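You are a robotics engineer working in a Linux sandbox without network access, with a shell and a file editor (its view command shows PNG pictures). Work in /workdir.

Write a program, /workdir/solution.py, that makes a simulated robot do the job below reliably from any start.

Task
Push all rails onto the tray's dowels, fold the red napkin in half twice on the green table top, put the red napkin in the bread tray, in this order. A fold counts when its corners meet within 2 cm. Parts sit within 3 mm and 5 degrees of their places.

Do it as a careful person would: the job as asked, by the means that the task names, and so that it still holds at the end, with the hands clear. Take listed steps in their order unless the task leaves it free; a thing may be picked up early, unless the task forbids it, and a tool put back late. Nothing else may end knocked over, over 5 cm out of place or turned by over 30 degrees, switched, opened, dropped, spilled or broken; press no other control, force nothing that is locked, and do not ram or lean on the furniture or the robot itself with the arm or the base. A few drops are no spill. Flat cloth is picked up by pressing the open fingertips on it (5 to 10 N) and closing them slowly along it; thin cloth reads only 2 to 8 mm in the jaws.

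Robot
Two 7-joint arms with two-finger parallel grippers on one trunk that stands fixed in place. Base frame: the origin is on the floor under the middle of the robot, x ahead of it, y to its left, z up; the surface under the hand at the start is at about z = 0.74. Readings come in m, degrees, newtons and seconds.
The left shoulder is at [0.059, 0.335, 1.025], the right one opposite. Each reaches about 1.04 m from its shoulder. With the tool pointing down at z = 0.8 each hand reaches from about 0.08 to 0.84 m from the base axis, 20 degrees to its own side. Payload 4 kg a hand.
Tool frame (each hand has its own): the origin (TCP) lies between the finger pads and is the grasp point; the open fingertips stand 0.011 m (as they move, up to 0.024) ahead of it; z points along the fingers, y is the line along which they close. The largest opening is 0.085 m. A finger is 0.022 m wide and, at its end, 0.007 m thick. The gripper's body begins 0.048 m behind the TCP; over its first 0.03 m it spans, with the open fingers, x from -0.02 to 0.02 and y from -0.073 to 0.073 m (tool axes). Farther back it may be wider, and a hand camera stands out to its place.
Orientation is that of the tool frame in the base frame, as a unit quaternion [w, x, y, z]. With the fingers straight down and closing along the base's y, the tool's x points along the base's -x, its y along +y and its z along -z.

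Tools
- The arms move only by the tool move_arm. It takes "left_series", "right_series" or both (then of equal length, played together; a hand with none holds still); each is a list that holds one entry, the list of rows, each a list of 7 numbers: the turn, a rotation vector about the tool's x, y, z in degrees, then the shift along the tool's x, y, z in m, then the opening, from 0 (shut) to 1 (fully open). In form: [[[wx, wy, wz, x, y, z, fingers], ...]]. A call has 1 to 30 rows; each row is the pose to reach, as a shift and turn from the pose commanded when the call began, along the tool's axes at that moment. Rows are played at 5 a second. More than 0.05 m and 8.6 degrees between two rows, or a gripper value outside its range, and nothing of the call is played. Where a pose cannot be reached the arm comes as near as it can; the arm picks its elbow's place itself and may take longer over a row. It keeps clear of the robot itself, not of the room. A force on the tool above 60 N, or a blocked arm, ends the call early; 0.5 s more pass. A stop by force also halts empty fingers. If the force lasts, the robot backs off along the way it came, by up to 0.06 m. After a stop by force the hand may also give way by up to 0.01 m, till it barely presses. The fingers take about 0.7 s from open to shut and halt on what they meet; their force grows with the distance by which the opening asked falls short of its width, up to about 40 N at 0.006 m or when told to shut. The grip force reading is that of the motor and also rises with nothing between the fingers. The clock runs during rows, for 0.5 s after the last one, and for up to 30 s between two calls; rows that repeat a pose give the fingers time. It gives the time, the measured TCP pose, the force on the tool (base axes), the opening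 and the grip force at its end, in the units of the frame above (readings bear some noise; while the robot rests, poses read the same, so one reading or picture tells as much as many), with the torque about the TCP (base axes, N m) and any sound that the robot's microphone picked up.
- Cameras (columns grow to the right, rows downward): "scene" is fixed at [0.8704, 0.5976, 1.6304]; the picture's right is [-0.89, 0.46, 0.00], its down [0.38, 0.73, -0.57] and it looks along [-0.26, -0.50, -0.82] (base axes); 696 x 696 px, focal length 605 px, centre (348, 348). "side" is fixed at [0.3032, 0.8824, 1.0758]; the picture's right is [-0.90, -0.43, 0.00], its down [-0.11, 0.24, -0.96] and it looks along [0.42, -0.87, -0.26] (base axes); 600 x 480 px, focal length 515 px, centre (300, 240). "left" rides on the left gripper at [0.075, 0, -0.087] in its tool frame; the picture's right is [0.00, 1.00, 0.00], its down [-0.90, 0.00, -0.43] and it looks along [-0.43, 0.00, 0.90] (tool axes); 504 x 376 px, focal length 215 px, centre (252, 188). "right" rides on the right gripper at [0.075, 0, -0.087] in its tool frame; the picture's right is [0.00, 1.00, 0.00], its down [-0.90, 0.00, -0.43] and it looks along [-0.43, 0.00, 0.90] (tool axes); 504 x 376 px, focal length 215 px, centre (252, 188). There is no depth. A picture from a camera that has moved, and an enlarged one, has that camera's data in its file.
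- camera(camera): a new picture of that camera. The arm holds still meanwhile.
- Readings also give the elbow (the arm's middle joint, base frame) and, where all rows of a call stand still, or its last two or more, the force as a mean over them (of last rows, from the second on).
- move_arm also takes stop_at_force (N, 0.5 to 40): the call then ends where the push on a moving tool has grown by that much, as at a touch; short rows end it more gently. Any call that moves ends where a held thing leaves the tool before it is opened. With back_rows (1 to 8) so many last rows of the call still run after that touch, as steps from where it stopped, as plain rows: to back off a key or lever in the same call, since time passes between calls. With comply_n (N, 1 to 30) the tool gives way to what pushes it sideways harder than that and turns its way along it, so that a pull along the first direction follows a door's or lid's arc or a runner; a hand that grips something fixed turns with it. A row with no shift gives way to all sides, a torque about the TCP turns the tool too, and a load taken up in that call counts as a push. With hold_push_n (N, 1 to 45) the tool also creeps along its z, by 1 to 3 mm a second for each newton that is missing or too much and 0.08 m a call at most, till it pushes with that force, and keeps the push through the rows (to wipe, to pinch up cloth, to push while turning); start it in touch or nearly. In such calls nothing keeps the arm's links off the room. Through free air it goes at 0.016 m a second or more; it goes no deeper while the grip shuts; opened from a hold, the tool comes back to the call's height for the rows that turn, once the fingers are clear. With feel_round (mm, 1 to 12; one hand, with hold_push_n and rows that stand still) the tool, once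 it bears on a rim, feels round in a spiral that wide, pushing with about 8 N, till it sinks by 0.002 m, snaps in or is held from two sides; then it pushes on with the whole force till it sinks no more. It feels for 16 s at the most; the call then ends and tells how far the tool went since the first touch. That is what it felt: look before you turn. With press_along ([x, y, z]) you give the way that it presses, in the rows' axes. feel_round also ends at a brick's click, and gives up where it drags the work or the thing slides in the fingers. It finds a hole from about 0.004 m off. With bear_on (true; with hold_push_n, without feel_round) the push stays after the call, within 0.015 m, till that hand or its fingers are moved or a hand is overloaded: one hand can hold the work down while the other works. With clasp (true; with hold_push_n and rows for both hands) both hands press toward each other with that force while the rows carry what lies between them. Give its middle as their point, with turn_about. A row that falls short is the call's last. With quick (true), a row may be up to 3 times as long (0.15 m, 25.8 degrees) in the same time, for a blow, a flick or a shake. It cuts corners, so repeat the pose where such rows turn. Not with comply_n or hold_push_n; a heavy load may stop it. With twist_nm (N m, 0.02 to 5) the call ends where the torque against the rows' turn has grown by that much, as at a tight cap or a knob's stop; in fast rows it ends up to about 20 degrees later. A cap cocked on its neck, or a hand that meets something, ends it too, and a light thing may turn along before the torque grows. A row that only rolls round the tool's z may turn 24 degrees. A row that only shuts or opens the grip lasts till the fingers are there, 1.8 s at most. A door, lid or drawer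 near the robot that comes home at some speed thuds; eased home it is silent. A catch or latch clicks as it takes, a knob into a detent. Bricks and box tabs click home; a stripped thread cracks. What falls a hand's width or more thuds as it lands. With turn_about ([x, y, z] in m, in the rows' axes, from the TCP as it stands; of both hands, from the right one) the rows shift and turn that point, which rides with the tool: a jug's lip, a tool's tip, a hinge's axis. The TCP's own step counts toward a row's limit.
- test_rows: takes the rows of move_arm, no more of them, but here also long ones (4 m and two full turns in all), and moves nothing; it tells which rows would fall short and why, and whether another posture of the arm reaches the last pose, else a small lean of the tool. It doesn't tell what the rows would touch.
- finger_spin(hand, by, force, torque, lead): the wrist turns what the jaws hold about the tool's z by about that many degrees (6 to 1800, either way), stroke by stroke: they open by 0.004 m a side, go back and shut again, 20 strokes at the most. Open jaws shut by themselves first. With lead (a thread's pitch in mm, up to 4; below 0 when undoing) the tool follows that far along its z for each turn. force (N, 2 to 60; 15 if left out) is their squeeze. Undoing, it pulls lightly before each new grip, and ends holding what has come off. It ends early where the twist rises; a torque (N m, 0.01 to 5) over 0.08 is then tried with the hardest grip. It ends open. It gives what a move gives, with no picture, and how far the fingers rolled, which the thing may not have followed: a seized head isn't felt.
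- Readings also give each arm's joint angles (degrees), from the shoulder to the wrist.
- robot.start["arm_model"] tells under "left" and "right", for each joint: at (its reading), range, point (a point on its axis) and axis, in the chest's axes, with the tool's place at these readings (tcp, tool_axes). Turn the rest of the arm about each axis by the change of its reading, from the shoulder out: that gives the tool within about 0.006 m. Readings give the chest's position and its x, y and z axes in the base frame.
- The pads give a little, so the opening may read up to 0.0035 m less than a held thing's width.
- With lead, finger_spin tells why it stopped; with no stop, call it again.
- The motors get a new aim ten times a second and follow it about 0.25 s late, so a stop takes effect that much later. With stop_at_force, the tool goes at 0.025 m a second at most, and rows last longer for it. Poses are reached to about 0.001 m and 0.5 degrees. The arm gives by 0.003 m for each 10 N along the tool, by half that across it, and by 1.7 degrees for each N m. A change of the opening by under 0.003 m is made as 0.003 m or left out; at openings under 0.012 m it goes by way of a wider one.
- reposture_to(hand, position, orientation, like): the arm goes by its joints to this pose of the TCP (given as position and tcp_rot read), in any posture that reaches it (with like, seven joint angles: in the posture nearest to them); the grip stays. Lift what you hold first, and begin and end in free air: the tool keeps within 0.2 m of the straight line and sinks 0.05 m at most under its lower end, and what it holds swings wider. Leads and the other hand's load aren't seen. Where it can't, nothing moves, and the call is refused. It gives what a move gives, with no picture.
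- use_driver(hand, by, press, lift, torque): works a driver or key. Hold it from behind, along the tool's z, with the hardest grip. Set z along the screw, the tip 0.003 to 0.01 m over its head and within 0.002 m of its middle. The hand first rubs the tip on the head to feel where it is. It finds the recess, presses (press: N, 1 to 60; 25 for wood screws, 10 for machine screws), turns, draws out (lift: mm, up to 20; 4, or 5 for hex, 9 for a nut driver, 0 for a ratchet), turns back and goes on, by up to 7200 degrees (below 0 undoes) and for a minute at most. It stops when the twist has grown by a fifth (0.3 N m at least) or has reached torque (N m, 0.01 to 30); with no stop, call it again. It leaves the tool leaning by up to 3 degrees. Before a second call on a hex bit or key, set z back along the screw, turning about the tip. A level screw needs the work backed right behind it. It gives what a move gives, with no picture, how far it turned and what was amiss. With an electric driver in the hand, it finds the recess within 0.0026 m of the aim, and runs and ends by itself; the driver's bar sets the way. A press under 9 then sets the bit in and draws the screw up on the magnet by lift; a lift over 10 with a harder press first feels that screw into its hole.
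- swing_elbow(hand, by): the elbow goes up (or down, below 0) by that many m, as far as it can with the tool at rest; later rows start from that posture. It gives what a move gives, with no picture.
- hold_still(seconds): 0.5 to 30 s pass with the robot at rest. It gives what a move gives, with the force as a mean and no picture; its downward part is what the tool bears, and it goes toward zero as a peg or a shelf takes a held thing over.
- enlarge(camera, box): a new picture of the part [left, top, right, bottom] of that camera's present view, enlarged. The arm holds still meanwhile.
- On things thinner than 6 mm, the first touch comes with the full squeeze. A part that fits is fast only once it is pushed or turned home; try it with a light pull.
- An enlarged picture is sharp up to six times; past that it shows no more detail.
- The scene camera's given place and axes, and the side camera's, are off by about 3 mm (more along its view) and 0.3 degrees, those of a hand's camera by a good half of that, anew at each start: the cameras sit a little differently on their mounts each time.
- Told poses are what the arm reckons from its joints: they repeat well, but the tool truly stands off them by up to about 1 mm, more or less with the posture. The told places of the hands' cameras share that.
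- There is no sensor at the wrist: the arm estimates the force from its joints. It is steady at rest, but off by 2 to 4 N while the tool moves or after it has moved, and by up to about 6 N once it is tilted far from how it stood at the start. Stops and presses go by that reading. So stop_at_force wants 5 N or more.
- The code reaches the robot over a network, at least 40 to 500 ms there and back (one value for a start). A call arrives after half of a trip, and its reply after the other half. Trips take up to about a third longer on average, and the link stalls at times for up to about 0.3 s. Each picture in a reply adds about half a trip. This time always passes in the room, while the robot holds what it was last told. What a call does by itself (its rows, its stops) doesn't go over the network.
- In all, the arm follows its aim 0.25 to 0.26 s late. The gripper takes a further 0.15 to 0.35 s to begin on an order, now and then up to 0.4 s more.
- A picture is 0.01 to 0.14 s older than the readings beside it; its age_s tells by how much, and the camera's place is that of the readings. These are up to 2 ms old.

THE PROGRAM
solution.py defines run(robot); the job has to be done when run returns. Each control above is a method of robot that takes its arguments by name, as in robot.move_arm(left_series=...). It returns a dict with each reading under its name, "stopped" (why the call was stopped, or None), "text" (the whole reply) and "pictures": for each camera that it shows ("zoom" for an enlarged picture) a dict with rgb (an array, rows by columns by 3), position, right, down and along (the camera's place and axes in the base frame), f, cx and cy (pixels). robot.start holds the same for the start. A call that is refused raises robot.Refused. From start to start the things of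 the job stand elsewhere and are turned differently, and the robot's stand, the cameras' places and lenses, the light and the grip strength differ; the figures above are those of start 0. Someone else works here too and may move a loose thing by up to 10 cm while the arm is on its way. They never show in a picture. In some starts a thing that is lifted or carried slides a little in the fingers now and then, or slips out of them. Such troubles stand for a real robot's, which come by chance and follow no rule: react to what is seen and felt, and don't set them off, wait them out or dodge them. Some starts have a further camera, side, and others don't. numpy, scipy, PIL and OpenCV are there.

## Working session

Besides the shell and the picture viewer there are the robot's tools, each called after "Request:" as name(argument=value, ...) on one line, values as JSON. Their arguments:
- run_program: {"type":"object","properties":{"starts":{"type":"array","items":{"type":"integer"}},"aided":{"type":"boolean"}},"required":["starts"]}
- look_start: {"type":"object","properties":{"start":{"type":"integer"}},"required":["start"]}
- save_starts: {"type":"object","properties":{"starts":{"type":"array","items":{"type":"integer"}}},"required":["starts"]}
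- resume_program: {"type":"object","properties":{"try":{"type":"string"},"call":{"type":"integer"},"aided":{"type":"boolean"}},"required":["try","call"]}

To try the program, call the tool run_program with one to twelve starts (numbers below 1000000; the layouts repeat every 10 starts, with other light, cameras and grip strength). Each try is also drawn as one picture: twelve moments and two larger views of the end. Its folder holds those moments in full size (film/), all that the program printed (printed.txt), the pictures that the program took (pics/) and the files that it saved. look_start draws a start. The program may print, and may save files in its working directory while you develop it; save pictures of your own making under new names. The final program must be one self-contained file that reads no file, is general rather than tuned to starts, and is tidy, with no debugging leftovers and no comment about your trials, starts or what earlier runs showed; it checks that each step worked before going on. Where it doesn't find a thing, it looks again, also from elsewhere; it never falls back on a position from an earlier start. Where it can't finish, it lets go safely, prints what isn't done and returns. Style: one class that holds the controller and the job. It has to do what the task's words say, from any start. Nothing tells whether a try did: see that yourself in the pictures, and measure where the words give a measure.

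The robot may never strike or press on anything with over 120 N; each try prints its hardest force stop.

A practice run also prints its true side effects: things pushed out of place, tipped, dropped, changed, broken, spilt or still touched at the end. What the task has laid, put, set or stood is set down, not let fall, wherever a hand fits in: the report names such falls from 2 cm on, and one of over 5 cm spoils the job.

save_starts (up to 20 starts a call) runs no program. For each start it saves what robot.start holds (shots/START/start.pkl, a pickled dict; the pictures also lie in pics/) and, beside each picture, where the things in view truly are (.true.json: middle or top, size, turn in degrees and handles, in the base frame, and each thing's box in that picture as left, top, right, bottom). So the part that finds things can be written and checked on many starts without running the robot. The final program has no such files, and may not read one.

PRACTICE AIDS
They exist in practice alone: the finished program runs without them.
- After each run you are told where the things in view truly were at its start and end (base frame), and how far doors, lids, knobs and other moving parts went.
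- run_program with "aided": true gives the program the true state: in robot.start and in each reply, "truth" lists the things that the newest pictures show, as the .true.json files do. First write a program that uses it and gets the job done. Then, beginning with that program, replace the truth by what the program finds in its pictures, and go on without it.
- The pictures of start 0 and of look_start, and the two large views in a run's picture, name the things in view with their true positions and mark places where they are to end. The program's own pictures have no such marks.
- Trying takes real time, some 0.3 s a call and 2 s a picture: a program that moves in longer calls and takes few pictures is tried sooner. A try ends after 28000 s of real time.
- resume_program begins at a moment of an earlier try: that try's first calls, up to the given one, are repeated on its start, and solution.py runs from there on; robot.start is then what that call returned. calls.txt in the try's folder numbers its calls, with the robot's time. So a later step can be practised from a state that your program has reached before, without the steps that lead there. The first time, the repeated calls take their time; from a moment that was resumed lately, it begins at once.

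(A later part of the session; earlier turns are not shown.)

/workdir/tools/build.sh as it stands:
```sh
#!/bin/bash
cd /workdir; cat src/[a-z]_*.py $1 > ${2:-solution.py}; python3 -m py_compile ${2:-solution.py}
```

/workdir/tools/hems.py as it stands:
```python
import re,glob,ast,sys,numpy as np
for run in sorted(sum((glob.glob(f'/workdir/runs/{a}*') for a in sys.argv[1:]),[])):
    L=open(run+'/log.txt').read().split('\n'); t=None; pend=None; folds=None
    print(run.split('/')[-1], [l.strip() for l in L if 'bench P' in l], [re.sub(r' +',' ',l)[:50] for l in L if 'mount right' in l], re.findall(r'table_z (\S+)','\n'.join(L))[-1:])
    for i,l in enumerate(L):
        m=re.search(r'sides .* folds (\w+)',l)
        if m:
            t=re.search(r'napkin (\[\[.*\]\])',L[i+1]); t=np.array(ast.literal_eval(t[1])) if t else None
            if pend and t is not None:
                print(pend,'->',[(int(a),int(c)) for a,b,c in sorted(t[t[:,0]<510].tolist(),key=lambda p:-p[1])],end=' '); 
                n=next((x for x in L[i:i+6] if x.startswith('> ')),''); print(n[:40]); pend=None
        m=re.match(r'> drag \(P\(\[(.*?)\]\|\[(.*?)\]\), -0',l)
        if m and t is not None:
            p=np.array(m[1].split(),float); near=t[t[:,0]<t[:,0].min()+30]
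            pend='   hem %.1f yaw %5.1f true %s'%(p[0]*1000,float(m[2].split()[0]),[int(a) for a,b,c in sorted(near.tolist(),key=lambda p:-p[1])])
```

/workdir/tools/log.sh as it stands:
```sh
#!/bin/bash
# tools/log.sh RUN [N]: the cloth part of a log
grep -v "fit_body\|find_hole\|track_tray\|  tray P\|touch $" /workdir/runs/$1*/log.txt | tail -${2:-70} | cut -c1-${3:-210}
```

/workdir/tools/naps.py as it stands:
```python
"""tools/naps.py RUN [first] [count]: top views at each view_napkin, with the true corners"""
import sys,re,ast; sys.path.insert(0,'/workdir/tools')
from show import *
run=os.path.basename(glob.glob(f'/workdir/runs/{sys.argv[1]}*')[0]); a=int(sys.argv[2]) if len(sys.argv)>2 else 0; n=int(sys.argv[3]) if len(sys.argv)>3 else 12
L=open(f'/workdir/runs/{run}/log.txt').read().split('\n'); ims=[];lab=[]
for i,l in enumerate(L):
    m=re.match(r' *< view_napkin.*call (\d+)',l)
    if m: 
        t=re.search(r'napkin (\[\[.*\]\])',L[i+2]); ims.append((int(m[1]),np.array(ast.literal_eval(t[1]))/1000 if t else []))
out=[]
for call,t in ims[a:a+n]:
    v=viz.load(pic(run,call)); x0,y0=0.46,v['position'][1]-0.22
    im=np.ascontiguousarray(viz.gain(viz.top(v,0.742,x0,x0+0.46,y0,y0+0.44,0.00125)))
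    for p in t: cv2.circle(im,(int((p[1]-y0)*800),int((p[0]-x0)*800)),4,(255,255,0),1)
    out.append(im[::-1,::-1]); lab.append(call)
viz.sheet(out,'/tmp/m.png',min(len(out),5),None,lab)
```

Request:
run_program(starts=[54,64,74,84,59,69,52,57,53,55,56,58], aided=true)

```text
start 54: the program ran to its end; ended at 679 s after 320 calls; force stops 0; side effects: none; picture: runs/056_start54/film.png
truly, at the start (base frame, m): short tray rail middle [0.707, -0.051, 0.755], turned -1.0 degrees; short tray rail middle [0.811, 0.026, 0.755], turned 6.0 degrees; short tray rail middle [0.693, 0.123, 0.755], turned -167.0 degrees; long tray rail middle [0.71, 0.189, 0.755], turned 0.0 degrees; long tray rail middle [0.777, 0.321, 0.755], turned 2.0 degrees; red napkin middle [0.634, -0.218, 0.755], its own corners [[0.674, -0.182, 0.741], [0.724, -0.252, 0.76], [0.641, -0.31, 0.741], [0.537, -0.122, 0.742]], 36% lying open; green table top top [0.77, -0.18, 0.74], turned -90.0 degrees; bread tray inside top [0.675, -0.515, 0.752], turned -90.0 degrees
truly, at the end (base frame, m): short tray rail middle [0.867, -0.526, 0.767], turned -92.0 degrees; short tray rail middle [0.555, -0.515, 0.767], turned -92.0 degrees; short tray rail middle [0.795, -0.524, 0.767], turned 88.0 degrees; long tray rail middle [0.707, -0.647, 0.767], turned -2.0 degrees; long tray rail middle [0.715, -0.395, 0.767], turned -2.0 degrees; red napkin middle [0.678, -0.518, 0.755], its own corners [[0.607, -0.438, 0.753], [0.603, -0.44, 0.759], [0.602, -0.44, 0.753], [0.606, -0.438, 0.753]], 26% lying open; green table top top [0.77, -0.18, 0.74], turned -90.0 degrees; bread tray inside top [0.675, -0.52, 0.752], turned -92.0 degrees; bread tray middle [0.711, -0.521, 0.758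], turned -92.0 degrees
Once more: stopped in row 7 (right hand): the held thing left the tool
Once more: the rail is not where it was seen
Once more: the rail is not where it was seen
The rails are on their dowels, and the folded napkin lies in the tray.
END call 320 t 678.8

start 64: the program ran to its end; ended at 640 s after 332 calls; force stops 0; side effects: none; picture: runs/056_start64/film.png
truly, at the start (base frame, m): short tray rail middle [0.707, -0.051, 0.755], turned -1.0 degrees; short tray rail middle [0.811, 0.026, 0.755], turned 6.0 degrees; short tray rail middle [0.693, 0.123, 0.755], turned -167.0 degrees; long tray rail middle [0.71, 0.189, 0.755], turned 0.0 degrees; long tray rail middle [0.777, 0.321, 0.755], turned 2.0 degrees; red napkin middle [0.634, -0.218, 0.755], its own corners [[0.674, -0.182, 0.741], [0.724, -0.252, 0.76], [0.641, -0.31, 0.741], [0.537, -0.122, 0.742]], 36% lying open; green table top top [0.77, -0.18, 0.74], turned -90.0 degrees; bread tray inside top [0.675, -0.515, 0.752], turned -90.0 degrees
truly, at the end (base frame, m): short tray rail middle [0.869, -0.532, 0.767], turned -93.0 degrees; short tray rail middle [0.557, -0.515, 0.767], turned -93.0 degrees; short tray rail middle [0.798, -0.528, 0.767], turned 87.0 degrees; long tray rail middle [0.706, -0.649, 0.767], turned -3.0 degrees; long tray rail middle [0.721, -0.397, 0.767], turned -3.0 degrees; red napkin middle [0.645, 0.0, 0.744], its own corners [[0.703, 0.157, 0.752], [0.689, -0.148, 0.756], [0.514, -0.163, 0.741], [0.522, 0.161, 0.741]], 69% lying open; green table top top [0.77, -0.18, 0.74], turned -90.0 degrees; bread tray inside top [0.678, -0.521, 0.752], turned -93.0 degrees
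Once more: the napkin is no longer where it was seen
Once more: the hem did not stand out evenly
Once more: the hem did not stand out evenly
Once more: the hem did not stand out evenly
Once more: the hem did not stand out evenly
Crash ise RuntimeError("dev limit on " + name)
                        ^^^^^^^^^^^^^^^^^^^^^^^^^^^^^^^^^^^^^^^^^^
RuntimeError: de
END call 332 t 640.0

start 74: the program ran to its end; ended at 1012 s after 604 calls; force stops 0; side effects: none; picture: runs/056_start74/film.png
truly, at the start (base frame, m): short tray rail middle [0.707, -0.051, 0.755], turned -1.0 degrees; short tray rail middle [0.811, 0.026, 0.755], turned 6.0 degrees; short tray rail middle [0.693, 0.123, 0.755], turned -167.0 degrees; long tray rail middle [0.71, 0.189, 0.755], turned 0.0 degrees; long tray rail middle [0.777, 0.321, 0.755], turned 2.0 degrees; red napkin middle [0.634, -0.218, 0.755], its own corners [[0.674, -0.182, 0.741], [0.724, -0.252, 0.76], [0.641, -0.31, 0.741], [0.537, -0.122, 0.742]], 36% lying open; green table top top [0.77, -0.18, 0.74], turned -90.0 degrees; bread tray inside top [0.675, -0.515, 0.752], turned -90.0 degrees
truly, at the end (base frame, m): 
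Once more: the rail has slid far in the fingers
Once more: stopped in row 11 (right hand): the held thing left the tool
Once more: the rail does not go onto its dowels
Once more: the rail does not go onto its dowels
Once more: the rail does not go onto its dowels
Crash ks")
                                                               ^^^^^^^^^^^^^^^^^^^^^^^^^^^^^^^^^^^^^^^
RuntimeError: to
END call 604 t 1011.5

start 84: the program ran to its end; ended at 673 s after 381 calls; force stops 0; side effects: none; picture: runs/056_start84/film.png
truly, at the start (base frame, m): short tray rail middle [0.707, -0.051, 0.755], turned -1.0 degrees; short tray rail middle [0.811, 0.026, 0.755], turned 6.0 degrees; short tray rail middle [0.693, 0.123, 0.755], turned -167.0 degrees; long tray rail middle [0.71, 0.189, 0.755], turned 0.0 degrees; long tray rail middle [0.777, 0.321, 0.755], turned 2.0 degrees; red napkin middle [0.634, -0.218, 0.755], its own corners [[0.674, -0.182, 0.741], [0.724, -0.252, 0.76], [0.641, -0.31, 0.741], [0.537, -0.122, 0.742]], 36% lying open; green table top top [0.77, -0.18, 0.74], turned -90.0 degrees; bread tray inside top [0.675, -0.515, 0.752], turned -90.0 degrees
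truly, at the end (base frame, m): short tray rail middle [0.869, -0.53, 0.767], turned -93.0 degrees; short tray rail middle [0.558, -0.515, 0.767], turned -93.0 degrees; short tray rail middle [0.798, -0.526, 0.767], turned 87.0 degrees; long tray rail middle [0.707, -0.648, 0.767], turned -3.0 degrees; long tray rail middle [0.719, -0.396, 0.767], turned -3.0 degrees; red napkin middle [0.679, -0.518, 0.755], its own corners [[0.609, -0.435, 0.753], [0.606, -0.439, 0.757], [0.602, -0.44, 0.757], [0.609, -0.435, 0.754]], 26% lying open; green table top top [0.77, -0.18, 0.74], turned -90.0 degrees; bread tray inside top [0.678, -0.521, 0.752], turned -93.0 degrees; bread tray middle [0.714, -0.522, 0.758], turned -93.0 degrees
Once more: the napkin is no longer where it was seen
Once more: the napkin is no longer where it was seen
Once more: stopped in row 3 (right hand): the held thing left the tool
Once more: the hem did not stand out evenly
The rails are on their dowels, and the folded napkin lies in the tray.
END call 381 t 672.7

start 59: the program ran to its end; ended at 436 s after 283 calls; force stops 0; side effects: none; picture: runs/056_start59/film.png
truly, at the start (base frame, m): short tray rail middle [0.71, 0.145, 0.755], turned 0.0 degrees; short tray rail middle [0.691, 0.04, 0.755], turned -176.0 degrees; short tray rail middle [0.672, 0.185, 0.755], turned -2.0 degrees; long tray rail middle [0.744, 0.265, 0.755], turned -6.0 degrees; long tray rail middle [0.692, 0.431, 0.755], turned -175.0 degrees; red napkin middle [0.696, -0.126, 0.754], its own corners [[0.732, -0.104, 0.741], [0.778, -0.134, 0.766], [0.67, -0.257, 0.741], [0.6, -0.018, 0.741]], 37% lying open; green table top top [0.77, -0.08, 0.74], turned -90.0 degrees; bread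 tray inside top [0.675, -0.415, 0.752], turned -90.0 degrees; bread tray middle [0.71, -0.415, 0.758], turned -90.0 degrees
truly, at the end (base frame, m): short tray rail middle [0.797, -0.424, 0.767], turned -92.0 degrees; short tray rail middle [0.868, -0.427, 0.767], turned 88.0 degrees; short tray rail middle [0.557, -0.415, 0.767], turned -92.0 degrees; long tray rail middle [0.708, -0.546, 0.767], turned -2.0 degrees; long tray rail middle [0.717, -0.295, 0.767], turned 178.0 degrees; red napkin middle [0.68, -0.416, 0.755], its own corners [[0.61, -0.334, 0.753], [0.605, -0.336, 0.756], [0.603, -0.337, 0.754], [0.605, -0.338, 0.753]], 26% lying open; green table top top [0.77, -0.08, 0.74], turned -90.0 degrees; bread tray inside top [0.677, -0.419, 0.752], turned -92.0 degrees; bread tray middle [0.712, -0.421, 0.758], turned -92.0 degrees
The rails are on their dowels, and the folded napkin lies in the tray.
END call 283 t 436.2

start 69: the program ran to its end; ended at 515 s after 279 calls; force stops 0; side effects: none; picture: runs/056_start69/film.png
truly, at the start (base frame, m): short tray rail middle [0.71, 0.145, 0.755], turned 0.0 degrees; short tray rail middle [0.691, 0.04, 0.755], turned -176.0 degrees; short tray rail middle [0.672, 0.185, 0.755], turned -2.0 degrees; long tray rail middle [0.744, 0.265, 0.755], turned -6.0 degrees; long tray rail middle [0.692, 0.431, 0.755], turned -175.0 degrees; red napkin middle [0.696, -0.126, 0.754], its own corners [[0.732, -0.104, 0.741], [0.778, -0.134, 0.766], [0.67, -0.257, 0.741], [0.6, -0.018, 0.741]], 37% lying open; green table top top [0.77, -0.08, 0.74], turned -90.0 degrees; bread tray inside top [0.675, -0.415, 0.752], turned -90.0 degrees; bread tray middle [0.71, -0.415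, 0.758], turned -90.0 degrees
truly, at the end (base frame, m): short tray rail middle [0.798, -0.424, 0.767], turned -92.0 degrees; short tray rail middle [0.869, -0.427, 0.767], turned 88.0 degrees; short tray rail middle [0.558, -0.415, 0.767], turned -92.0 degrees; long tray rail middle [0.708, -0.546, 0.767], turned -2.0 degrees; long tray rail middle [0.718, -0.295, 0.767], turned 178.0 degrees; red napkin middle [0.68, -0.418, 0.755], its own corners [[0.609, -0.337, 0.753], [0.609, -0.337, 0.759], [0.61, -0.336, 0.759], [0.605, -0.336, 0.756]], 26% lying open; green table top top [0.77, -0.08, 0.74], turned -90.0 degrees; bread tray inside top [0.678, -0.419, 0.752], turned -92.0 degrees; bread tray middle [0.713, -0.421, 0.758], turned -92.0 degrees
The rails are on their dowels, and the folded napkin lies in the tray.
END call 279 t 515.4

start 52: the program ran to its end; ended at 574 s after 320 calls; force stops 0; side effects: none; picture: runs/056_start52/film.png
truly, at the start (base frame, m): short tray rail middle [0.731, 0.133, 0.755], turned 172.0 degrees; short tray rail middle [0.701, 0.193, 0.755], turned 5.0 degrees; short tray rail middle [0.691, 0.261, 0.755], turned 3.0 degrees; long tray rail middle [0.739, 0.313, 0.755], turned -2.0 degrees; long tray rail middle [0.78, 0.397, 0.755], turned 9.0 degrees; red napkin middle [0.689, -0.113, 0.753], its own corners [[0.724, -0.092, 0.74], [0.78, -0.139, 0.757], [0.687, -0.262, 0.741], [0.578, -0.015, 0.741]], 38% lying open; green table top top [0.77, -0.08, 0.74], turned -90.0 degrees; bread tray inside top [0.675, -0.415, 0.752], turned -90.0 degrees; bread tray middle [0.71, -0.415, 0.758], turned -90.0 degrees
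truly, at the end (base frame, m): short tray rail middle [0.791, -0.421, 0.767], turned 89.0 degrees; short tray rail middle [0.862, -0.423, 0.767], turned -92.0 degrees; short tray rail middle [0.55, -0.414, 0.767], turned -91.0 degrees; long tray rail middle [0.703, -0.545, 0.767], turned -2.0 degrees; long tray rail middle [0.709, -0.292, 0.767], turned -1.0 degrees; red napkin middle [0.673, -0.416, 0.755], its own corners [[0.6, -0.335, 0.753], [0.595, -0.341, 0.758], [0.595, -0.337, 0.757], [0.596, -0.34, 0.755]], 26% lying open; green table top top [0.77, -0.08, 0.74], turned -90.0 degrees; bread tray inside top [0.67, -0.418, 0.752], turned -91.0 degrees; bread tray middle [0.706, -0.419, 0.758], turned -91.0 degrees
Once more: the jaws did not close on the rail
The rails are on their dowels, and the folded napkin lies in the tray.
END call 320 t 574.3

start 57: the program ran to its end; ended at 619 s after 397 calls; force stops 0; side effects: none; picture: runs/056_start57/film.png
truly, at the start (base frame, m): short tray rail middle [0.693, 0.104, 0.755], turned 164.0 degrees; short tray rail middle [0.675, 0.19, 0.755], turned -2.0 degrees; short tray rail middle [0.747, 0.251, 0.755], turned -2.0 degrees; long tray rail middle [0.733, 0.306, 0.755], turned 4.0 degrees; long tray rail middle [0.815, 0.382, 0.755], turned -7.0 degrees; red napkin middle [0.659, -0.129, 0.753], its own corners [[0.69, -0.109, 0.741], [0.746, -0.174, 0.756], [0.667, -0.251, 0.742], [0.57, -0.011, 0.741]], 35% lying open; green table top top [0.77, -0.08, 0.74], turned -90.0 degrees; bread tray inside top [0.675, -0.415, 0.752], turned -90.0 degrees; bread tray middle [0.71, -0.415, 0.758], turned -90.0 degrees
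truly, at the end (base frame, m): short tray rail middle [0.798, -0.423, 0.767], turned 88.0 degrees; short tray rail middle [0.557, -0.416, 0.767], turned -92.0 degrees; short tray rail middle [0.868, -0.426, 0.767], turned -92.0 degrees; long tray rail middle [0.709, -0.547, 0.767], turned -2.0 degrees; long tray rail middle [0.716, -0.295, 0.767], turned -2.0 degrees; red napkin middle [0.676, -0.417, 0.755], its own corners [[0.605, -0.336, 0.753], [0.608, -0.334, 0.758], [0.601, -0.335, 0.754], [0.604, -0.335, 0.754]], 26% lying open; green table top top [0.77, -0.08, 0.74], turned -90.0 degrees; bread tray inside top [0.677, -0.42, 0.752], turned -92.0 degrees; bread tray middle [0.713, -0.421, 0.758], turned -92.0 degrees
Once more: no short rail is in view
Once more: stopped in row 1 (right hand): the held thing left the tool
Once more: no short rail is in view
Once more: no short rail is in view
Once more: stopped in row 5 (left hand): the held thing left the tool
The rails are on their dowels, and the folded napkin lies in the tray.
END call 397 t 618.6

start 53: the program ran to its end; ended at 625 s after 347 calls; force stops 0; side effects: none; picture: runs/056_start53/film.png
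truly, at the start (base frame, m): short tray rail middle [0.714, 0.057, 0.755], turned 26.0 degrees; short tray rail middle [0.641, 0.372, 0.755], turned -151.0 degrees; short tray rail middle [0.694, 0.165, 0.755], turned 12.0 degrees; long tray rail middle [0.701, 0.235, 0.755], turned -4.0 degrees; long tray rail middle [0.726, 0.281, 0.755], turned -1.0 degrees; red napkin middle [0.696, -0.13, 0.758], its own corners [[0.727, -0.105, 0.741], [0.767, -0.167, 0.759], [0.688, -0.264, 0.741], [0.616, -0.038, 0.741]], 32% lying open; green table top top [0.77, -0.13, 0.74], turned -90.0 degrees; bread tray inside top [0.675, -0.465, 0.752], turned -90.0 degrees; bread tray middle [0.71, -0.465, 0.758], turned -90.0 degrees
truly, at the end (base frame, m): short tray rail middle [0.868, -0.476, 0.767], turned -92.0 degrees; short tray rail middle [0.797, -0.473, 0.767], turned 88.0 degrees; short tray rail middle [0.556, -0.464, 0.767], turned -92.0 degrees; long tray rail middle [0.707, -0.595, 0.767], turned -2.0 degrees; long tray rail middle [0.717, -0.344, 0.767], turned -2.0 degrees; red napkin middle [0.678, -0.468, 0.755], its own corners [[0.609, -0.386, 0.753], [0.609, -0.387, 0.755], [0.603, -0.385, 0.753], [0.611, -0.381, 0.754]], 26% lying open; green table top top [0.77, -0.13, 0.74], turned -90.0 degrees; bread tray inside top [0.676, -0.468, 0.752], turned -92.0 degrees; bread tray middle [0.712, -0.47, 0.758], turned -92.0 degrees
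Once more: the jaws did not close on the rail
Once more: the right hand does not get to its place
Once more: the hem did not stand out evenly
The rails are on their dowels, and the folded napkin lies in the tray.
END call 347 t 624.5

start 55: the program ran to its end; ended at 695 s after 364 calls; force stops 0; side effects: none; picture: runs/056_start55/film.png
truly, at the start (base frame, m): short tray rail middle [0.709, 0.079, 0.755], turned 175.0 degrees; short tray rail middle [0.717, 0.154, 0.755], turned 12.0 degrees; short tray rail middle [0.645, 0.233, 0.755], turned 3.0 degrees; long tray rail middle [0.736, 0.31, 0.755], turned -7.0 degrees; long tray rail middle [0.739, 0.38, 0.755], turned 176.0 degrees; red napkin middle [0.696, -0.08, 0.758], its own corners [[0.727, -0.055, 0.741], [0.767, -0.117, 0.759], [0.688, -0.214, 0.741], [0.616, 0.012, 0.741]], 32% lying open; green table top top [0.77, -0.08, 0.74], turned -90.0 degrees; bread tray inside top [0.675, -0.415, 0.752], turned -90.0 degrees; bread tray middle [0.71, -0.415, 0.758], turned -90.0 degrees
truly, at the end (base frame, m): short tray rail middle [0.867, -0.423, 0.767], turned 89.0 degrees; short tray rail middle [0.795, -0.422, 0.767], turned -91.0 degrees; short tray rail middle [0.555, -0.417, 0.767], turned -91.0 degrees; long tray rail middle [0.708, -0.546, 0.767], turned -1.0 degrees; long tray rail middle [0.713, -0.294, 0.767], turned 179.0 degrees; red napkin middle [0.679, -0.419, 0.755], its own corners [[0.603, -0.341, 0.755], [0.602, -0.34, 0.753], [0.604, -0.339, 0.753], [0.601, -0.343, 0.755]], 26% lying open; green table top top [0.77, -0.08, 0.74], turned -90.0 degrees; bread tray inside top [0.675, -0.419, 0.752], turned -91.0 degrees; bread tray middle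 [0.711, -0.42, 0.758], turned -91.0 degrees
Once more: the rail is not where it was seen
Once more: the rail is not where it was seen
Once more: the lower edge does not lie flat
Once more: the hem did not stand out evenly
Once more: the hem did not stand out evenly
The rails are on their dowels, and the folded napkin lies in the tray.
END call 364 t 694.5

start 56: the program ran to its end; ended at 653 s after 410 calls; force stops 0; side effects: none; picture: runs/056_start56/film.png
truly, at the start (base frame, m): short tray rail middle [0.667, 0.16, 0.755], turned -16.0 degrees; short tray rail middle [0.724, 0.508, 0.755], turned -177.0 degrees; short tray rail middle [0.641, 0.263, 0.755], turned -17.0 degrees; long tray rail middle [0.741, 0.343, 0.755], turned 4.0 degrees; long tray rail middle [0.71, 0.387, 0.755], turned 0.0 degrees; red napkin middle [0.696, -0.03, 0.758], its own corners [[0.727, -0.005, 0.741], [0.767, -0.067, 0.759], [0.688, -0.164, 0.741], [0.616, 0.062, 0.741]], 32% lying open; green table top top [0.77, -0.03, 0.74], turned -90.0 degrees; bread tray inside top [0.675, -0.365, 0.752], turned -90.0 degrees; bread tray middle [0.71, -0.365, 0.758], turned -90.0 degrees
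truly, at the end (base frame, m): short tray rail middle [0.869, -0.378, 0.767], turned -93.0 degrees; short tray rail middle [0.558, -0.364, 0.767], turned 87.0 degrees; short tray rail middle [0.798, -0.375, 0.767], turned -93.0 degrees; long tray rail middle [0.708, -0.497, 0.767], turned -3.0 degrees; long tray rail middle [0.72, -0.246, 0.767], turned -3.0 degrees; red napkin middle [0.683, -0.366, 0.755], its own corners [[0.611, -0.286, 0.753], [0.607, -0.289, 0.757], [0.606, -0.287, 0.756], [0.609, -0.285, 0.754]], 26% lying open; green table top top [0.77, -0.03, 0.74], turned -90.0 degrees; bread tray inside top [0.678, -0.37, 0.752], turned -93.0 degrees; bread tray middle [0.714, -0.372, 0.758], turned -93.0 degrees
Once more: stopped in row 7 (right hand): the held thing left the tool
Once more: stopped in row 7 (right hand): the held thing left the tool
Once more: stopped in row 5 (right hand): the held thing left the tool
Once more: the jaws did not close on the rail
Once more: stopped in row 4 (left hand): the held thing left the tool
The rails are on their dowels, and the folded napkin lies in the tray.
END call 410 t 653.0

start 58: the program ran to its end; ended at 565 s after 296 calls; force stops 0; side effects: none; picture: runs/056_start58/film.png
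truly, at the start (base frame, m): short tray rail middle [0.71, 0.095, 0.755], turned 0.0 degrees; short tray rail middle [0.72, 0.144, 0.755], turned -171.0 degrees; short tray rail middle [0.688, 0.043, 0.755], turned -9.0 degrees; long tray rail middle [0.752, 0.25, 0.755], turned -5.0 degrees; long tray rail middle [0.729, 0.364, 0.755], turned 176.0 degrees; red napkin middle [0.696, -0.13, 0.758], its own corners [[0.727, -0.105, 0.741], [0.767, -0.167, 0.759], [0.688, -0.264, 0.741], [0.616, -0.038, 0.741]], 32% lying open; green table top top [0.77, -0.13, 0.74], turned -90.0 degrees; bread tray inside top [0.675, -0.465, 0.752], turned -90.0 degrees
truly, at the end (base frame, m): short tray rail middle [0.798, -0.471, 0.767], turned -92.0 degrees; short tray rail middle [0.557, -0.464, 0.767], turned 88.0 degrees; short tray rail middle [0.869, -0.473, 0.767], turned -92.0 degrees; long tray rail middle [0.709, -0.595, 0.767], turned -2.0 degrees; long tray rail middle [0.717, -0.344, 0.767], turned 178.0 degrees; red napkin middle [0.681, -0.465, 0.755], its own corners [[0.613, -0.409, 0.753], [0.611, -0.382, 0.755], [0.61, -0.381, 0.754], [0.614, -0.382, 0.753]], 26% lying open; green table top top [0.77, -0.13, 0.74], turned -90.0 degrees; bread tray inside top [0.678, -0.468, 0.752], turned -92.0 degrees; bread tray middle [0.713, -0.469, 0.758], turned -92.0 degrees
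Once more: the jaws did not close on the rail
The rails are on their dowels, and the folded napkin lies in the tray.
END call 296 t 565.0
```

```bash
cd /workdir && python3 tools/hems.py 056 | cut -c1-150
```

```text
056_start52 ['bench P([0.5002 0.     0.74  ]|[-0.4  0.   0. ])'] [" mount right [ 72.8661 0.1 -86.5616] {'right'}"] ['0.7400']
   hem 611.7 yaw  -0.5 true [613, 609] -> [(485, 737), (485, 734)] > fold (P([ 0.4848 -0.0001  0.74  ]|[-0.
   hem 536.8 yaw   3.8 true [529, 531] -> [(479, 734), (479, 737)] > fold (P([ 0.4815 -0.0014  0.74  ]|[1.6
   hem 570.3 yaw  -7.7 true [586, 580, 581, 578] -> [(488, 737), (482, 743), (483, 742), (480, 743)] > put_in_tray (P([0.4805 0.0024 0.74  ]|
056_start53 ['bench P([0.5017 0.     0.74  ]|[-0.1  0.   0. ])'] [" mount right [ 74.3648 0.4 -89.14 ] {'right'}"] ['0.7400']
   hem 634.8 yaw   8.2 true [611] -> [(486, 738), (484, 734)] > fold (P([0.4865 0.0005 0.74  ]|[-0.2  
   hem 538.1 yaw  14.4 true [515, 522] -> [(474, 723), (478, 731)] > drag (P([ 0.4828 -0.0087  0.74  ]|[5.8
   hem 535.3 yaw   5.8 true [524, 531] -> [(482, 736), (488, 740)] > fold (P([ 0.4885 -0.0004  0.74  ]|[1.5
   hem 548.9 yaw  -1.8 true [560, 558, 549, 554] -> [(495, 742), (493, 741), (483, 740), (488, 742)] > put_in_tray (P([ 0.4845 -0.0005  0.74 
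056_start54 ['bench P([0.4996 0.     0.74  ]|[-0.1  0.   0. ])'] [" mount right [ 74.7909 -1.1046 -85.3774] {'left', "] ['0.7400']
   hem 640.5 yaw  11.3 true [610] -> [(484, 736), (481, 731)] > fold (P([ 0.4818 -0.0013  0.74  ]|[0.2
   hem 533.3 yaw  10.3 true [518, 520] -> [(486, 717), (478, 723)] > fold (P([ 0.4813 -0.0046  0.74  ]|[2.5
   hem 563.3 yaw  -5.4 true [580, 579, 573, 574] -> [(490, 740), (488, 741), (482, 746), (485, 736)] > put_in_tray (P([0.4815 0.     0.74  ]|
056_start55 ['bench P([0.4995 0.     0.74  ]|[0. 0. 0.])'] [" mount right [ 75.393 -2.2139 -86.2875] {'right'}"] ['0.7400']
   hem 617.7 yaw   2.5 true [611, 622] -> [(484, 737), (483, 732)] > fold (P([0.4843 0.0009 0.74  ]|[0. 0. 
   hem 543.7 yaw   8.4 true [531, 529] -> [(477, 729), (476, 726)] > fold (P([ 0.4813 -0.0016  0.74  ]|[2.9
   hem 578.6 yaw  -9.9 true [594, 590] -> [(491, 740), (488, 742)] > drag (P([0.4828 0.0048 0.74  ]|[-4.9  
   hem 534.6 yaw  -3.8 true [542, 539] -> [(487, 736), (483, 740)] > drag (P([0.4801 0.0054 0.74  ]|[-2.9  
   hem 536.4 yaw  -2.5 true [541, 537] -> [(489, 739), (486, 742)] > fold (P([0.4844 0.0008 0.74  ]|[-1.4  
   hem 556.7 yaw  -2.8 true [568, 564, 561, 558] -> [(488, 737), (485, 736), (481, 737), (478, 739)] > put_in_tray (P([0.4787 0.0006 0.74  ]|
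056_start56 ['bench P([0.4989 0.     0.74  ]|[-0.3  0.   0. ])'] [" mount right [ 73.8873 1.0946 -86.7478] {'left', '"] ['0.7400']
   hem 615.6 yaw   3.0 true [609, 624] -> [(485, 737), (484, 734)] > fold (P([ 0.4838 -0.0013  0.74  ]|[0.3
   hem 535.3 yaw   4.9 true [528, 530] -> [(477, 735), (479, 737)] > fold (P([ 0.4812 -0.0026  0.74  ]|[1.8
   hem 566.3 yaw  -6.3 true [582, 581, 575, 576] -> [(488, 739), (487, 739), (481, 742), (482, 743)] > put_in_tray (P([0.4793 0.0017 0.74  ]|
056_start57 ['bench P([0.4983 0.     0.74  ]|[-0.3  0.   0. ])'] [" mount right [ 74.9054 0.6046 -85.5221] {'left', '"] ['0.7400']
   hem 611.1 yaw   3.3 true [602, 620] -> [(486, 733), (483, 735)] > fold (P([0.4835 0.     0.74  ]|[-0.5  
   hem 534.0 yaw   4.6 true [531, 525] -> [(482, 737), (481, 728)] > fold (P([ 0.4793 -0.0015  0.74  ]|[0.9
   hem 555.8 yaw  -3.6 true [567, 562, 565, 567] -> [(487, 737), (482, 737), (485, 743), (487, 738)] > put_in_tray (P([0.4796 0.0005 0.74  ]|
056_start58 ['bench P([0.4986 0.     0.74  ]|[-0.2  0.   0. ])'] [" mount right [ 74.6604 0.508 -83.5878] {'right'}"] ['0.7400']
   hem 611.6 yaw   3.8 true [603, 623] -> [(486, 738), (485, 735)] > fold (P([ 0.484  -0.0005  0.74  ]|[0. 
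   hem 534.7 yaw   3.4 true [530, 532] -> [(479, 735), (481, 738)] > fold (P([ 0.4804 -0.0013  0.74  ]|[1.4
   hem 554.4 yaw  -4.0 true [567, 561, 562, 564] -> [(487, 736), (481, 740), (481, 742), (484, 739)] > put_in_tray (P([0.4781 0.0006 0.74  ]|
056_start59 ['bench P([0.5  0.   0.74]|[-0.4  0.   0. ])'] [" mount right [ 75.9266 1.9143 -87.1364] {'right'}"] ['0.7400']
   hem 611.4 yaw   3.8 true [600, 622] -> [(488, 734), (484, 735)] > fold (P([ 0.4852 -0.0012  0.74  ]|[-0.
   hem 537.8 yaw   5.3 true [530, 527] -> [(480, 731), (483, 725)] > fold (P([ 0.4841 -0.0022  0.74  ]|[0.8
   hem 559.3 yaw  -6.7 true [579, 571, 569, 573] -> [(492, 741), (484, 740), (482, 741), (486, 740)] > put_in_tray (P([ 0.4801 -0.0008  0.74 
056_start64 ['bench P([0.5  0.   0.74]|[-0.1  0.   0. ])'] [" mount right [ 74.2861 0.3772 -87.0051] {'right'}"] ['0.7400']
   hem 618.1 yaw   0.6 true [614, 617] -> [(488, 728), (489, 727)] > drag (P([ 0.4945 -0.002   0.74  ]|[1.2
   hem 522.2 yaw  -0.6 true [525, 514] -> [(492, 731), (488, 726)] > drag (P([0.494 0.001 0.74 ]|[-0.4  0. 
   hem 521.7 yaw  -2.6 true [528, 508] -> [(489, 729), (490, 723)] > drag (P([0.4945 0.001  0.74  ]|[0.2 0.
   hem 519.8 yaw  -1.7 true [522, 510] -> [(490, 730), (489, 726)] > drag (P([ 0.493  -0.0015  0.74  ]|[0.7
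   hem 524.5 yaw  -2.1 true [527, 512] -> [(488, 727), (496, 717)] > drag (P([0.4935 0.0015 0.74  ]|[0.9 0.
   hem 520.5 yaw  -1.6 true [522, 512] -> [(490, 730), (489, 727)] > drag (P([ 0.493 -0.001  0.74 ]|[0.4 0.
   hem 524.3 yaw  -2.5 true [527, 512] -> [(488, 728), (490, 723)] > drag (P([0.494  0.0005 0.74  ]|[0.7 0.
056_start69 ['bench P([0.5  0.   0.74]|[-0.4  0.   0. ])'] [" mount right [ 74.8113 -0.1813 -88.7906] {'right'}"] ['0.7400']
   hem 594.3 yaw   4.3 true [583, 605] -> [(488, 733), (483, 735)] > fold (P([0.4848 0.0013 0.74  ]|[-0.5  
   hem 537.6 yaw   4.2 true [533, 532] -> [(485, 734), (482, 739)] > fold (P([ 0.4816 -0.0001  0.74  ]|[0.8
   hem 567.4 yaw  -5.0 true [582, 578, 579, 576] -> [(488, 738), (484, 739), (486, 741), (483, 741)] > put_in_tray (P([0.4807 0.0008 0.74  ]|
056_start74 [] [" mount right [ 75.874 -0.6124 -89.6015] {'left', '"] ['0.7400']
056_start84 ['bench P([0.4995 0.     0.74  ]|[-0.1  0.   0. ])'] [" mount right [ 74.7251 0.9982 -85.6432] {'right'}"] ['0.7400']
   hem 626.5 yaw   2.7 true [618, 632] -> [(485, 738), (491, 728)] > drag (P([ 0.4895 -0.      0.74  ]|[1.6
   hem 529.4 yaw  -1.7 true [534, 523] -> [(490, 739), (491, 725)] > fold (P([0.4905 0.005  0.74  ]|[0.5 0.
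   hem 535.1 yaw   8.3 true [528, 522] -> [(483, 739), (478, 737)] > fold (P([ 0.4849 -0.0025  0.74  ]|[2.4
   hem 549.4 yaw  -2.8 true [560, 561, 557, 553] -> [(490, 740), (490, 741), (486, 743), (482, 743)] > put_in_tray (P([0.4829 0.002  0.74  ]|
```

```bash
cd /workdir && tools/log.sh 056_start58 48 170
```

```text
> drag (P([ 0.6307 -0.164   0.74  ]|[89.1  0.   0. ]), 0.0350)  [call 238 t=441]
< view_napkin = view [call 245 cpu 0.1]
   sides [0.1597 0.3221] fill 0.98 folds 1
   napkin [[850,90,744],[532,65,743],[530,67,742],[851,92,741]] open 0.5 pairs [  3   3 318 320 320 321]
> drag (P([ 0.5347 -0.0145  0.74  ]|[3.4 0.  0. ]), -0.0180)  [call 245 t=460]
< view_napkin = view [call 251 cpu 0.1]
   sides [0.1601 0.3234] fill 0.98 folds 1
   napkin [[800,96,744],[481,77,738],[479,79,735],[801,97,741]] open 0.5 pairs [  3   4 319 320 321 322]
> fold (P([ 0.4804 -0.0013  0.74  ]|[1.4 0.  0. ]), 0.1579)  [call 251 t=472]
  > scoop (P([ 0.4804 -0.0013  0.74  ]|[1.4 0.  0. ]), 0.1579, {left: 0.0550, right: -0.0550}, 13)  [call 251 t=472]
      carried (0.0, 0.04, 45) gaps [0.0019, 0.0019]
     gaps [0.0019, 0.0019] {left: P([0.0227 0.0544 0.    ]|[ 88.4  13.  180. ]), right: P([ 0.0196 -0.0555  0.    ]|[ -91.6   13.  -180. ])}
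      lower corner ([0.5688 0.1008 0.742 ], -55.1672, 0.7237, 0.79756314)
       napkin [[568,98,741],[714,74,917],[713,77,916],[566,96,743]] open 0.27 pairs [  3   3 227 228 229 229]
      lower corner ([ 0.5513 -0.0551  0.742 ], 34.8328, 0.9251, 0.29347494)
       napkin [[568,98,741],[714,75,917],[713,77,916],[566,96,743]] open 0.26 pairs [  2   3 227 228 229 229]
      lower corner ([0.5659 0.0993 0.742 ], -49.3889, 0.9298, 0.88939273)
       napkin [[567,98,741],[642,90,858],[642,92,857],[565,96,743]] open 0.26 pairs [  2   3 137 138 138 139]
      lower corner ([ 0.5548 -0.0582  0.742 ], 39.1111, 0.9767, 0.35208747)
       napkin [[567,98,741],[642,90,857],[642,92,857],[565,96,743]] open 0.26 pairs [  2   3 137 137 138 138]
      carried (0.004, 0.019, 45) gaps [0.0019, 0.0019]
  < view_napkin = view [call 271 cpu 0.1]
     sides [0.1631 0.1643] fill 0.97 folds 1
     napkin [[567,98,741],[562,97,745],[561,98,744],[564,97,742]] open 0.26 pairs [1 3 3 3 6 6]
< view_napkin = view [call 273 cpu 0.1]
   sides [0.1635 0.1642] fill 0.98 folds 2
   napkin [[567,98,741],[562,97,745],[561,98,744],[564,97,742]] open 0.26 pairs [1 3 3 3 6 6]
< lies_in_tray = False [call 273 cpu 0.0]
> drag (P([0.5544 0.0177 0.74  ]|[-4.  0.  0.]), -0.0200)  [call 273 t=517]
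< view_napkin = view [call 279 cpu 0.1]
   sides [0.1637 0.1643] fill 0.97 folds 2
   napkin [[487,82,736],[481,80,742],[481,81,740],[484,80,739]] open 0.25 pairs [2 3 4 4 7 8]
< lies_in_tray = False [call 279 cpu 0.0]
> put_in_tray (P([0.4781 0.0006 0.74  ]|[-0.7  0.   0. ]), 0.1603)  [call 279 t=529]
  > scoop (P([0.4781 0.0006 0.74  ]|[-0.7  0.   0. ]), 0.1603, {right: 0.0000}, 0)  [call 279 t=529]
      carried (0.0, 0.04, 45) gaps [0.0852, 0.0029]
     gaps [0.0852, 0.0029] {right: P([0.0234 0.0002 0.    ]|[-89.5   0.  180. ])}
  > lay_packet (P([ 0.6781 -0.4661  0.752 ]|[-1.9  0.   0. ]))  [call 288 t=548]
      carried (-0.073, 0.018, 32) gaps [0.0852, 0.0029]
< view_napkin = view [call 293 cpu 0.1]
   sides [0.1714 0.1721] fill 0.96 folds 2
   napkin [[613,-409,753],[611,-382,755],[610,-381,754],[614,-382,753]] open 0.26 pairs [ 1  3  4 27 27 28]
< lies_in_tray = True [call 293 cpu 0.1]
< check_slots = None [call 295 cpu 0.1]
   seated ['far', 'divider', 'near', 'right', 'left']
   true: [('s', [0.798, -0.471, 0.767], -92.0, 0), ('s', [0.557, -0.464, 0.767], 88.0, 0), ('s', [0.869, -0.473, 0.767], -92.0, 0), ('l', [0.709, -0.595, 0.767], -2.0, 0)
The rails are on their dowels, and the folded napkin lies in the tray.
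END call 296 t 565.0
```

```bash
cd /workdir && tools/build.sh "" /tmp/sol.py && grep -n "view_napkin\|^> \|Once\|napkin \[" runs/056_start64/log.txt | tail -62 | head -34 | cut -c1-150; cat tools/show.py | head -40; python3 tools/naps.py 056_start64 0 10
```

```text
276:Once more: the napkin is no longer where it was seen
277:< view_napkin = view [call 186 cpu 0.1]
279:   napkin [[674,-182,741],[724,-253,759],[641,-310,741],[537,-122,743]] open 0.36 pairs [ 88 102 132 149 214 228]
281:> drape (view)  [call 186 t=316]
284:> spread (view, 1)  [call 186 t=316]
293:< view_napkin = view [call 205 cpu 0.1]
295:   napkin [[619,115,741],[655,-98,741],[804,-131,744],[826,120,757]] open 0.65 pairs [152 207 216 252 277 307]
297:> drape (view)  [call 205 t=371]
302:< view_napkin = view [call 213 cpu 0.1]
304:   napkin [[571,177,742],[533,-79,741],[709,-135,742],[774,157,752]] open 0.7 pairs [184 204 258 299 337 341]
307:> spread (view, 0)  [call 213 t=394]
316:< view_napkin = view [call 233 cpu 0.1]
318:   napkin [[834,153,752],[826,-151,758],[617,-171,741],[614,151,741]] open 0.79 pairs [210 220 304 322 369 390]
321:> drag (P([ 0.6181 -0.01    0.74  ]|[0.6 0.  0. ]), -0.0160)  [call 233 t=445]
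324:< view_napkin = view [call 240 cpu 0.1]
326:   napkin [[704,160,752],[693,-146,757],[489,-160,727],[488,160,728]] open 0.79 pairs [206 217 306 320 369 386]
327:> drag (P([ 0.4945 -0.002   0.74  ]|[1.2 0.  0. ]), 0.0350)  [call 240 t=460]
330:Once more: the hem did not stand out evenly
331:< view_napkin = view [call 247 cpu 0.1]
333:   napkin [[716,162,752],[723,-142,757],[514,-161,741],[525,163,741]] open 0.75 pairs [191 210 304 324 363 381]
334:> drag (P([ 0.5222 -0.0012  0.74  ]|[-0.6  0.   0. ]), -0.0130)  [call 247 t=473]
337:< view_napkin = view [call 254 cpu 0.1]
339:   napkin [[711,157,752],[692,-149,757],[488,-158,726],[492,163,731]] open 0.79 pairs [206 220 306 321 371 386]
340:> drag (P([0.494 0.001 0.74 ]|[-0.4  0.   0. ]), 0.0350)  [call 254 t=487]
343:Once more: the hem did not stand out evenly
344:< view_napkin = view [call 261 cpu 0.1]
346:   napkin [[714,158,752],[700,-145,757],[508,-157,741],[528,165,741]] open 0.72 pairs [186 193 303 322 354 376]
347:> drag (P([0.5217 0.0032 0.74  ]|[-2.6  0.   0. ]), -0.0160)  [call 261 t=500]
350:< view_napkin = view [call 268 cpu 0.1]
352:   napkin [[707,157,752],[689,-148,757],[490,-159,723],[489,161,729]] open 0.78 pairs [202 219 305 320 369 384]
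353:> drag (P([0.4945 0.001  0.74  ]|[0.2 0.  0. ]), 0.0350)  [call 268 t=513]
356:Once more: the hem did not stand out evenly
357:< view_napkin = view [call 275 cpu 0.1]
359:   napkin [[706,156,752],[690,-148,757],[510,-161,741],[522,162,741]] open 0.69 pairs [181 184 304 323 352 372]
import sys; sys.path[:0]=['/workdir/tools','/tmp']
import viz, pickle, numpy as np, glob, os
from sol import *
class _R: pass
def job(start=0):
    r=_R(); r.start=pickle.load(open(f'/workdir/shots/{start}/start.pkl','rb')); return Job(r)
def masks(v):
    return np.dstack([v['napkin']*255+v['rail']*110+v['tray']*230,v['green']*140+v['tray']*200,v['rail']*255]).astype(np.uint8)
def views(j,run,names):
    d=glob.glob(f'/workdir/runs/{run}*')[0]+'/pics/'
    out=[]
    for n in names:
        f=glob.glob(d+n+'*.png')[0]; cam=os.path.basename(f)[4:-4]
        out.append(j.classify('right' if cam=='zoom' else cam,viz.load(f)))
    return out
import sol, zlib, re
_src=open('/workdir/dev/trace.py').read(); exec(_src[_src.index('def _rich'):_src.index('_RESUME = None')], vars(sol))
def at(run,call):
    """Job with the state after `call` calls of a run (offline)."""
    j=job(0); vars(j).update(sol._rich(pickle.loads(zlib.decompress(pickle.load(open(f'/workdir/runs/{run}/state.pkl','rb'))[call])))); return j
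_M=np.array([[0,1,0],[-.9023,0,-.431],[-.431,0,.9023]]).T
def pic(run,call):
    """file of the picture taken by call number `call` (1-based as in log.txt)"""
    d=f'/workdir/runs/{run}'; L=[l.split() for l in open(d+'/calls.txt') if l[0].isdigit()]
    fs=[f for f in sorted(glob.glob(d+'/pics/*.png')) if not os.path.basename(f).startswith('000')]
    k=[int(l[0]) for l in L if l[-1] in ('camera','enlarge')]
    return fs[k.index(call)-len(k)]
def see(run,call,cam=None):
    """(job, view) for the picture of that call, with the calibrated camera place"""
    j=at(run,call-1); f=pic(run,call); c=viz.load(f); cam=cam or os.path.basename(f)[4:-4].replace('zoom','right')
    class R:
        def camera(s,camera): return {"pictures":{camera:c}}
    j.robot=R()
    if cam in HANDS:
        Rt=np.stack([c['right'],c['down'],c['along']],1)@_M.T; q=Rotation.from_matrix(Rt).as_quat()
        j.now=dict(j.now); j.now.update({cam+'_position':c['position']-Rt@[.075,0,-.087],cam+'_tcp_rot':[q[3],*q[:3]],cam+'_finger_gap':j.opening[cam]*JAW})
    return j,j.look(cam)
def draw(j,v,pose,boxes,z=2):
    im=cv2.resize(viz.gain(v['rgb']),None,fx=z,fy=z); P=lambda u: tuple(np.round(u*z+(z-1)/2).astype(int).tolist())
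    for b in boxes:
```

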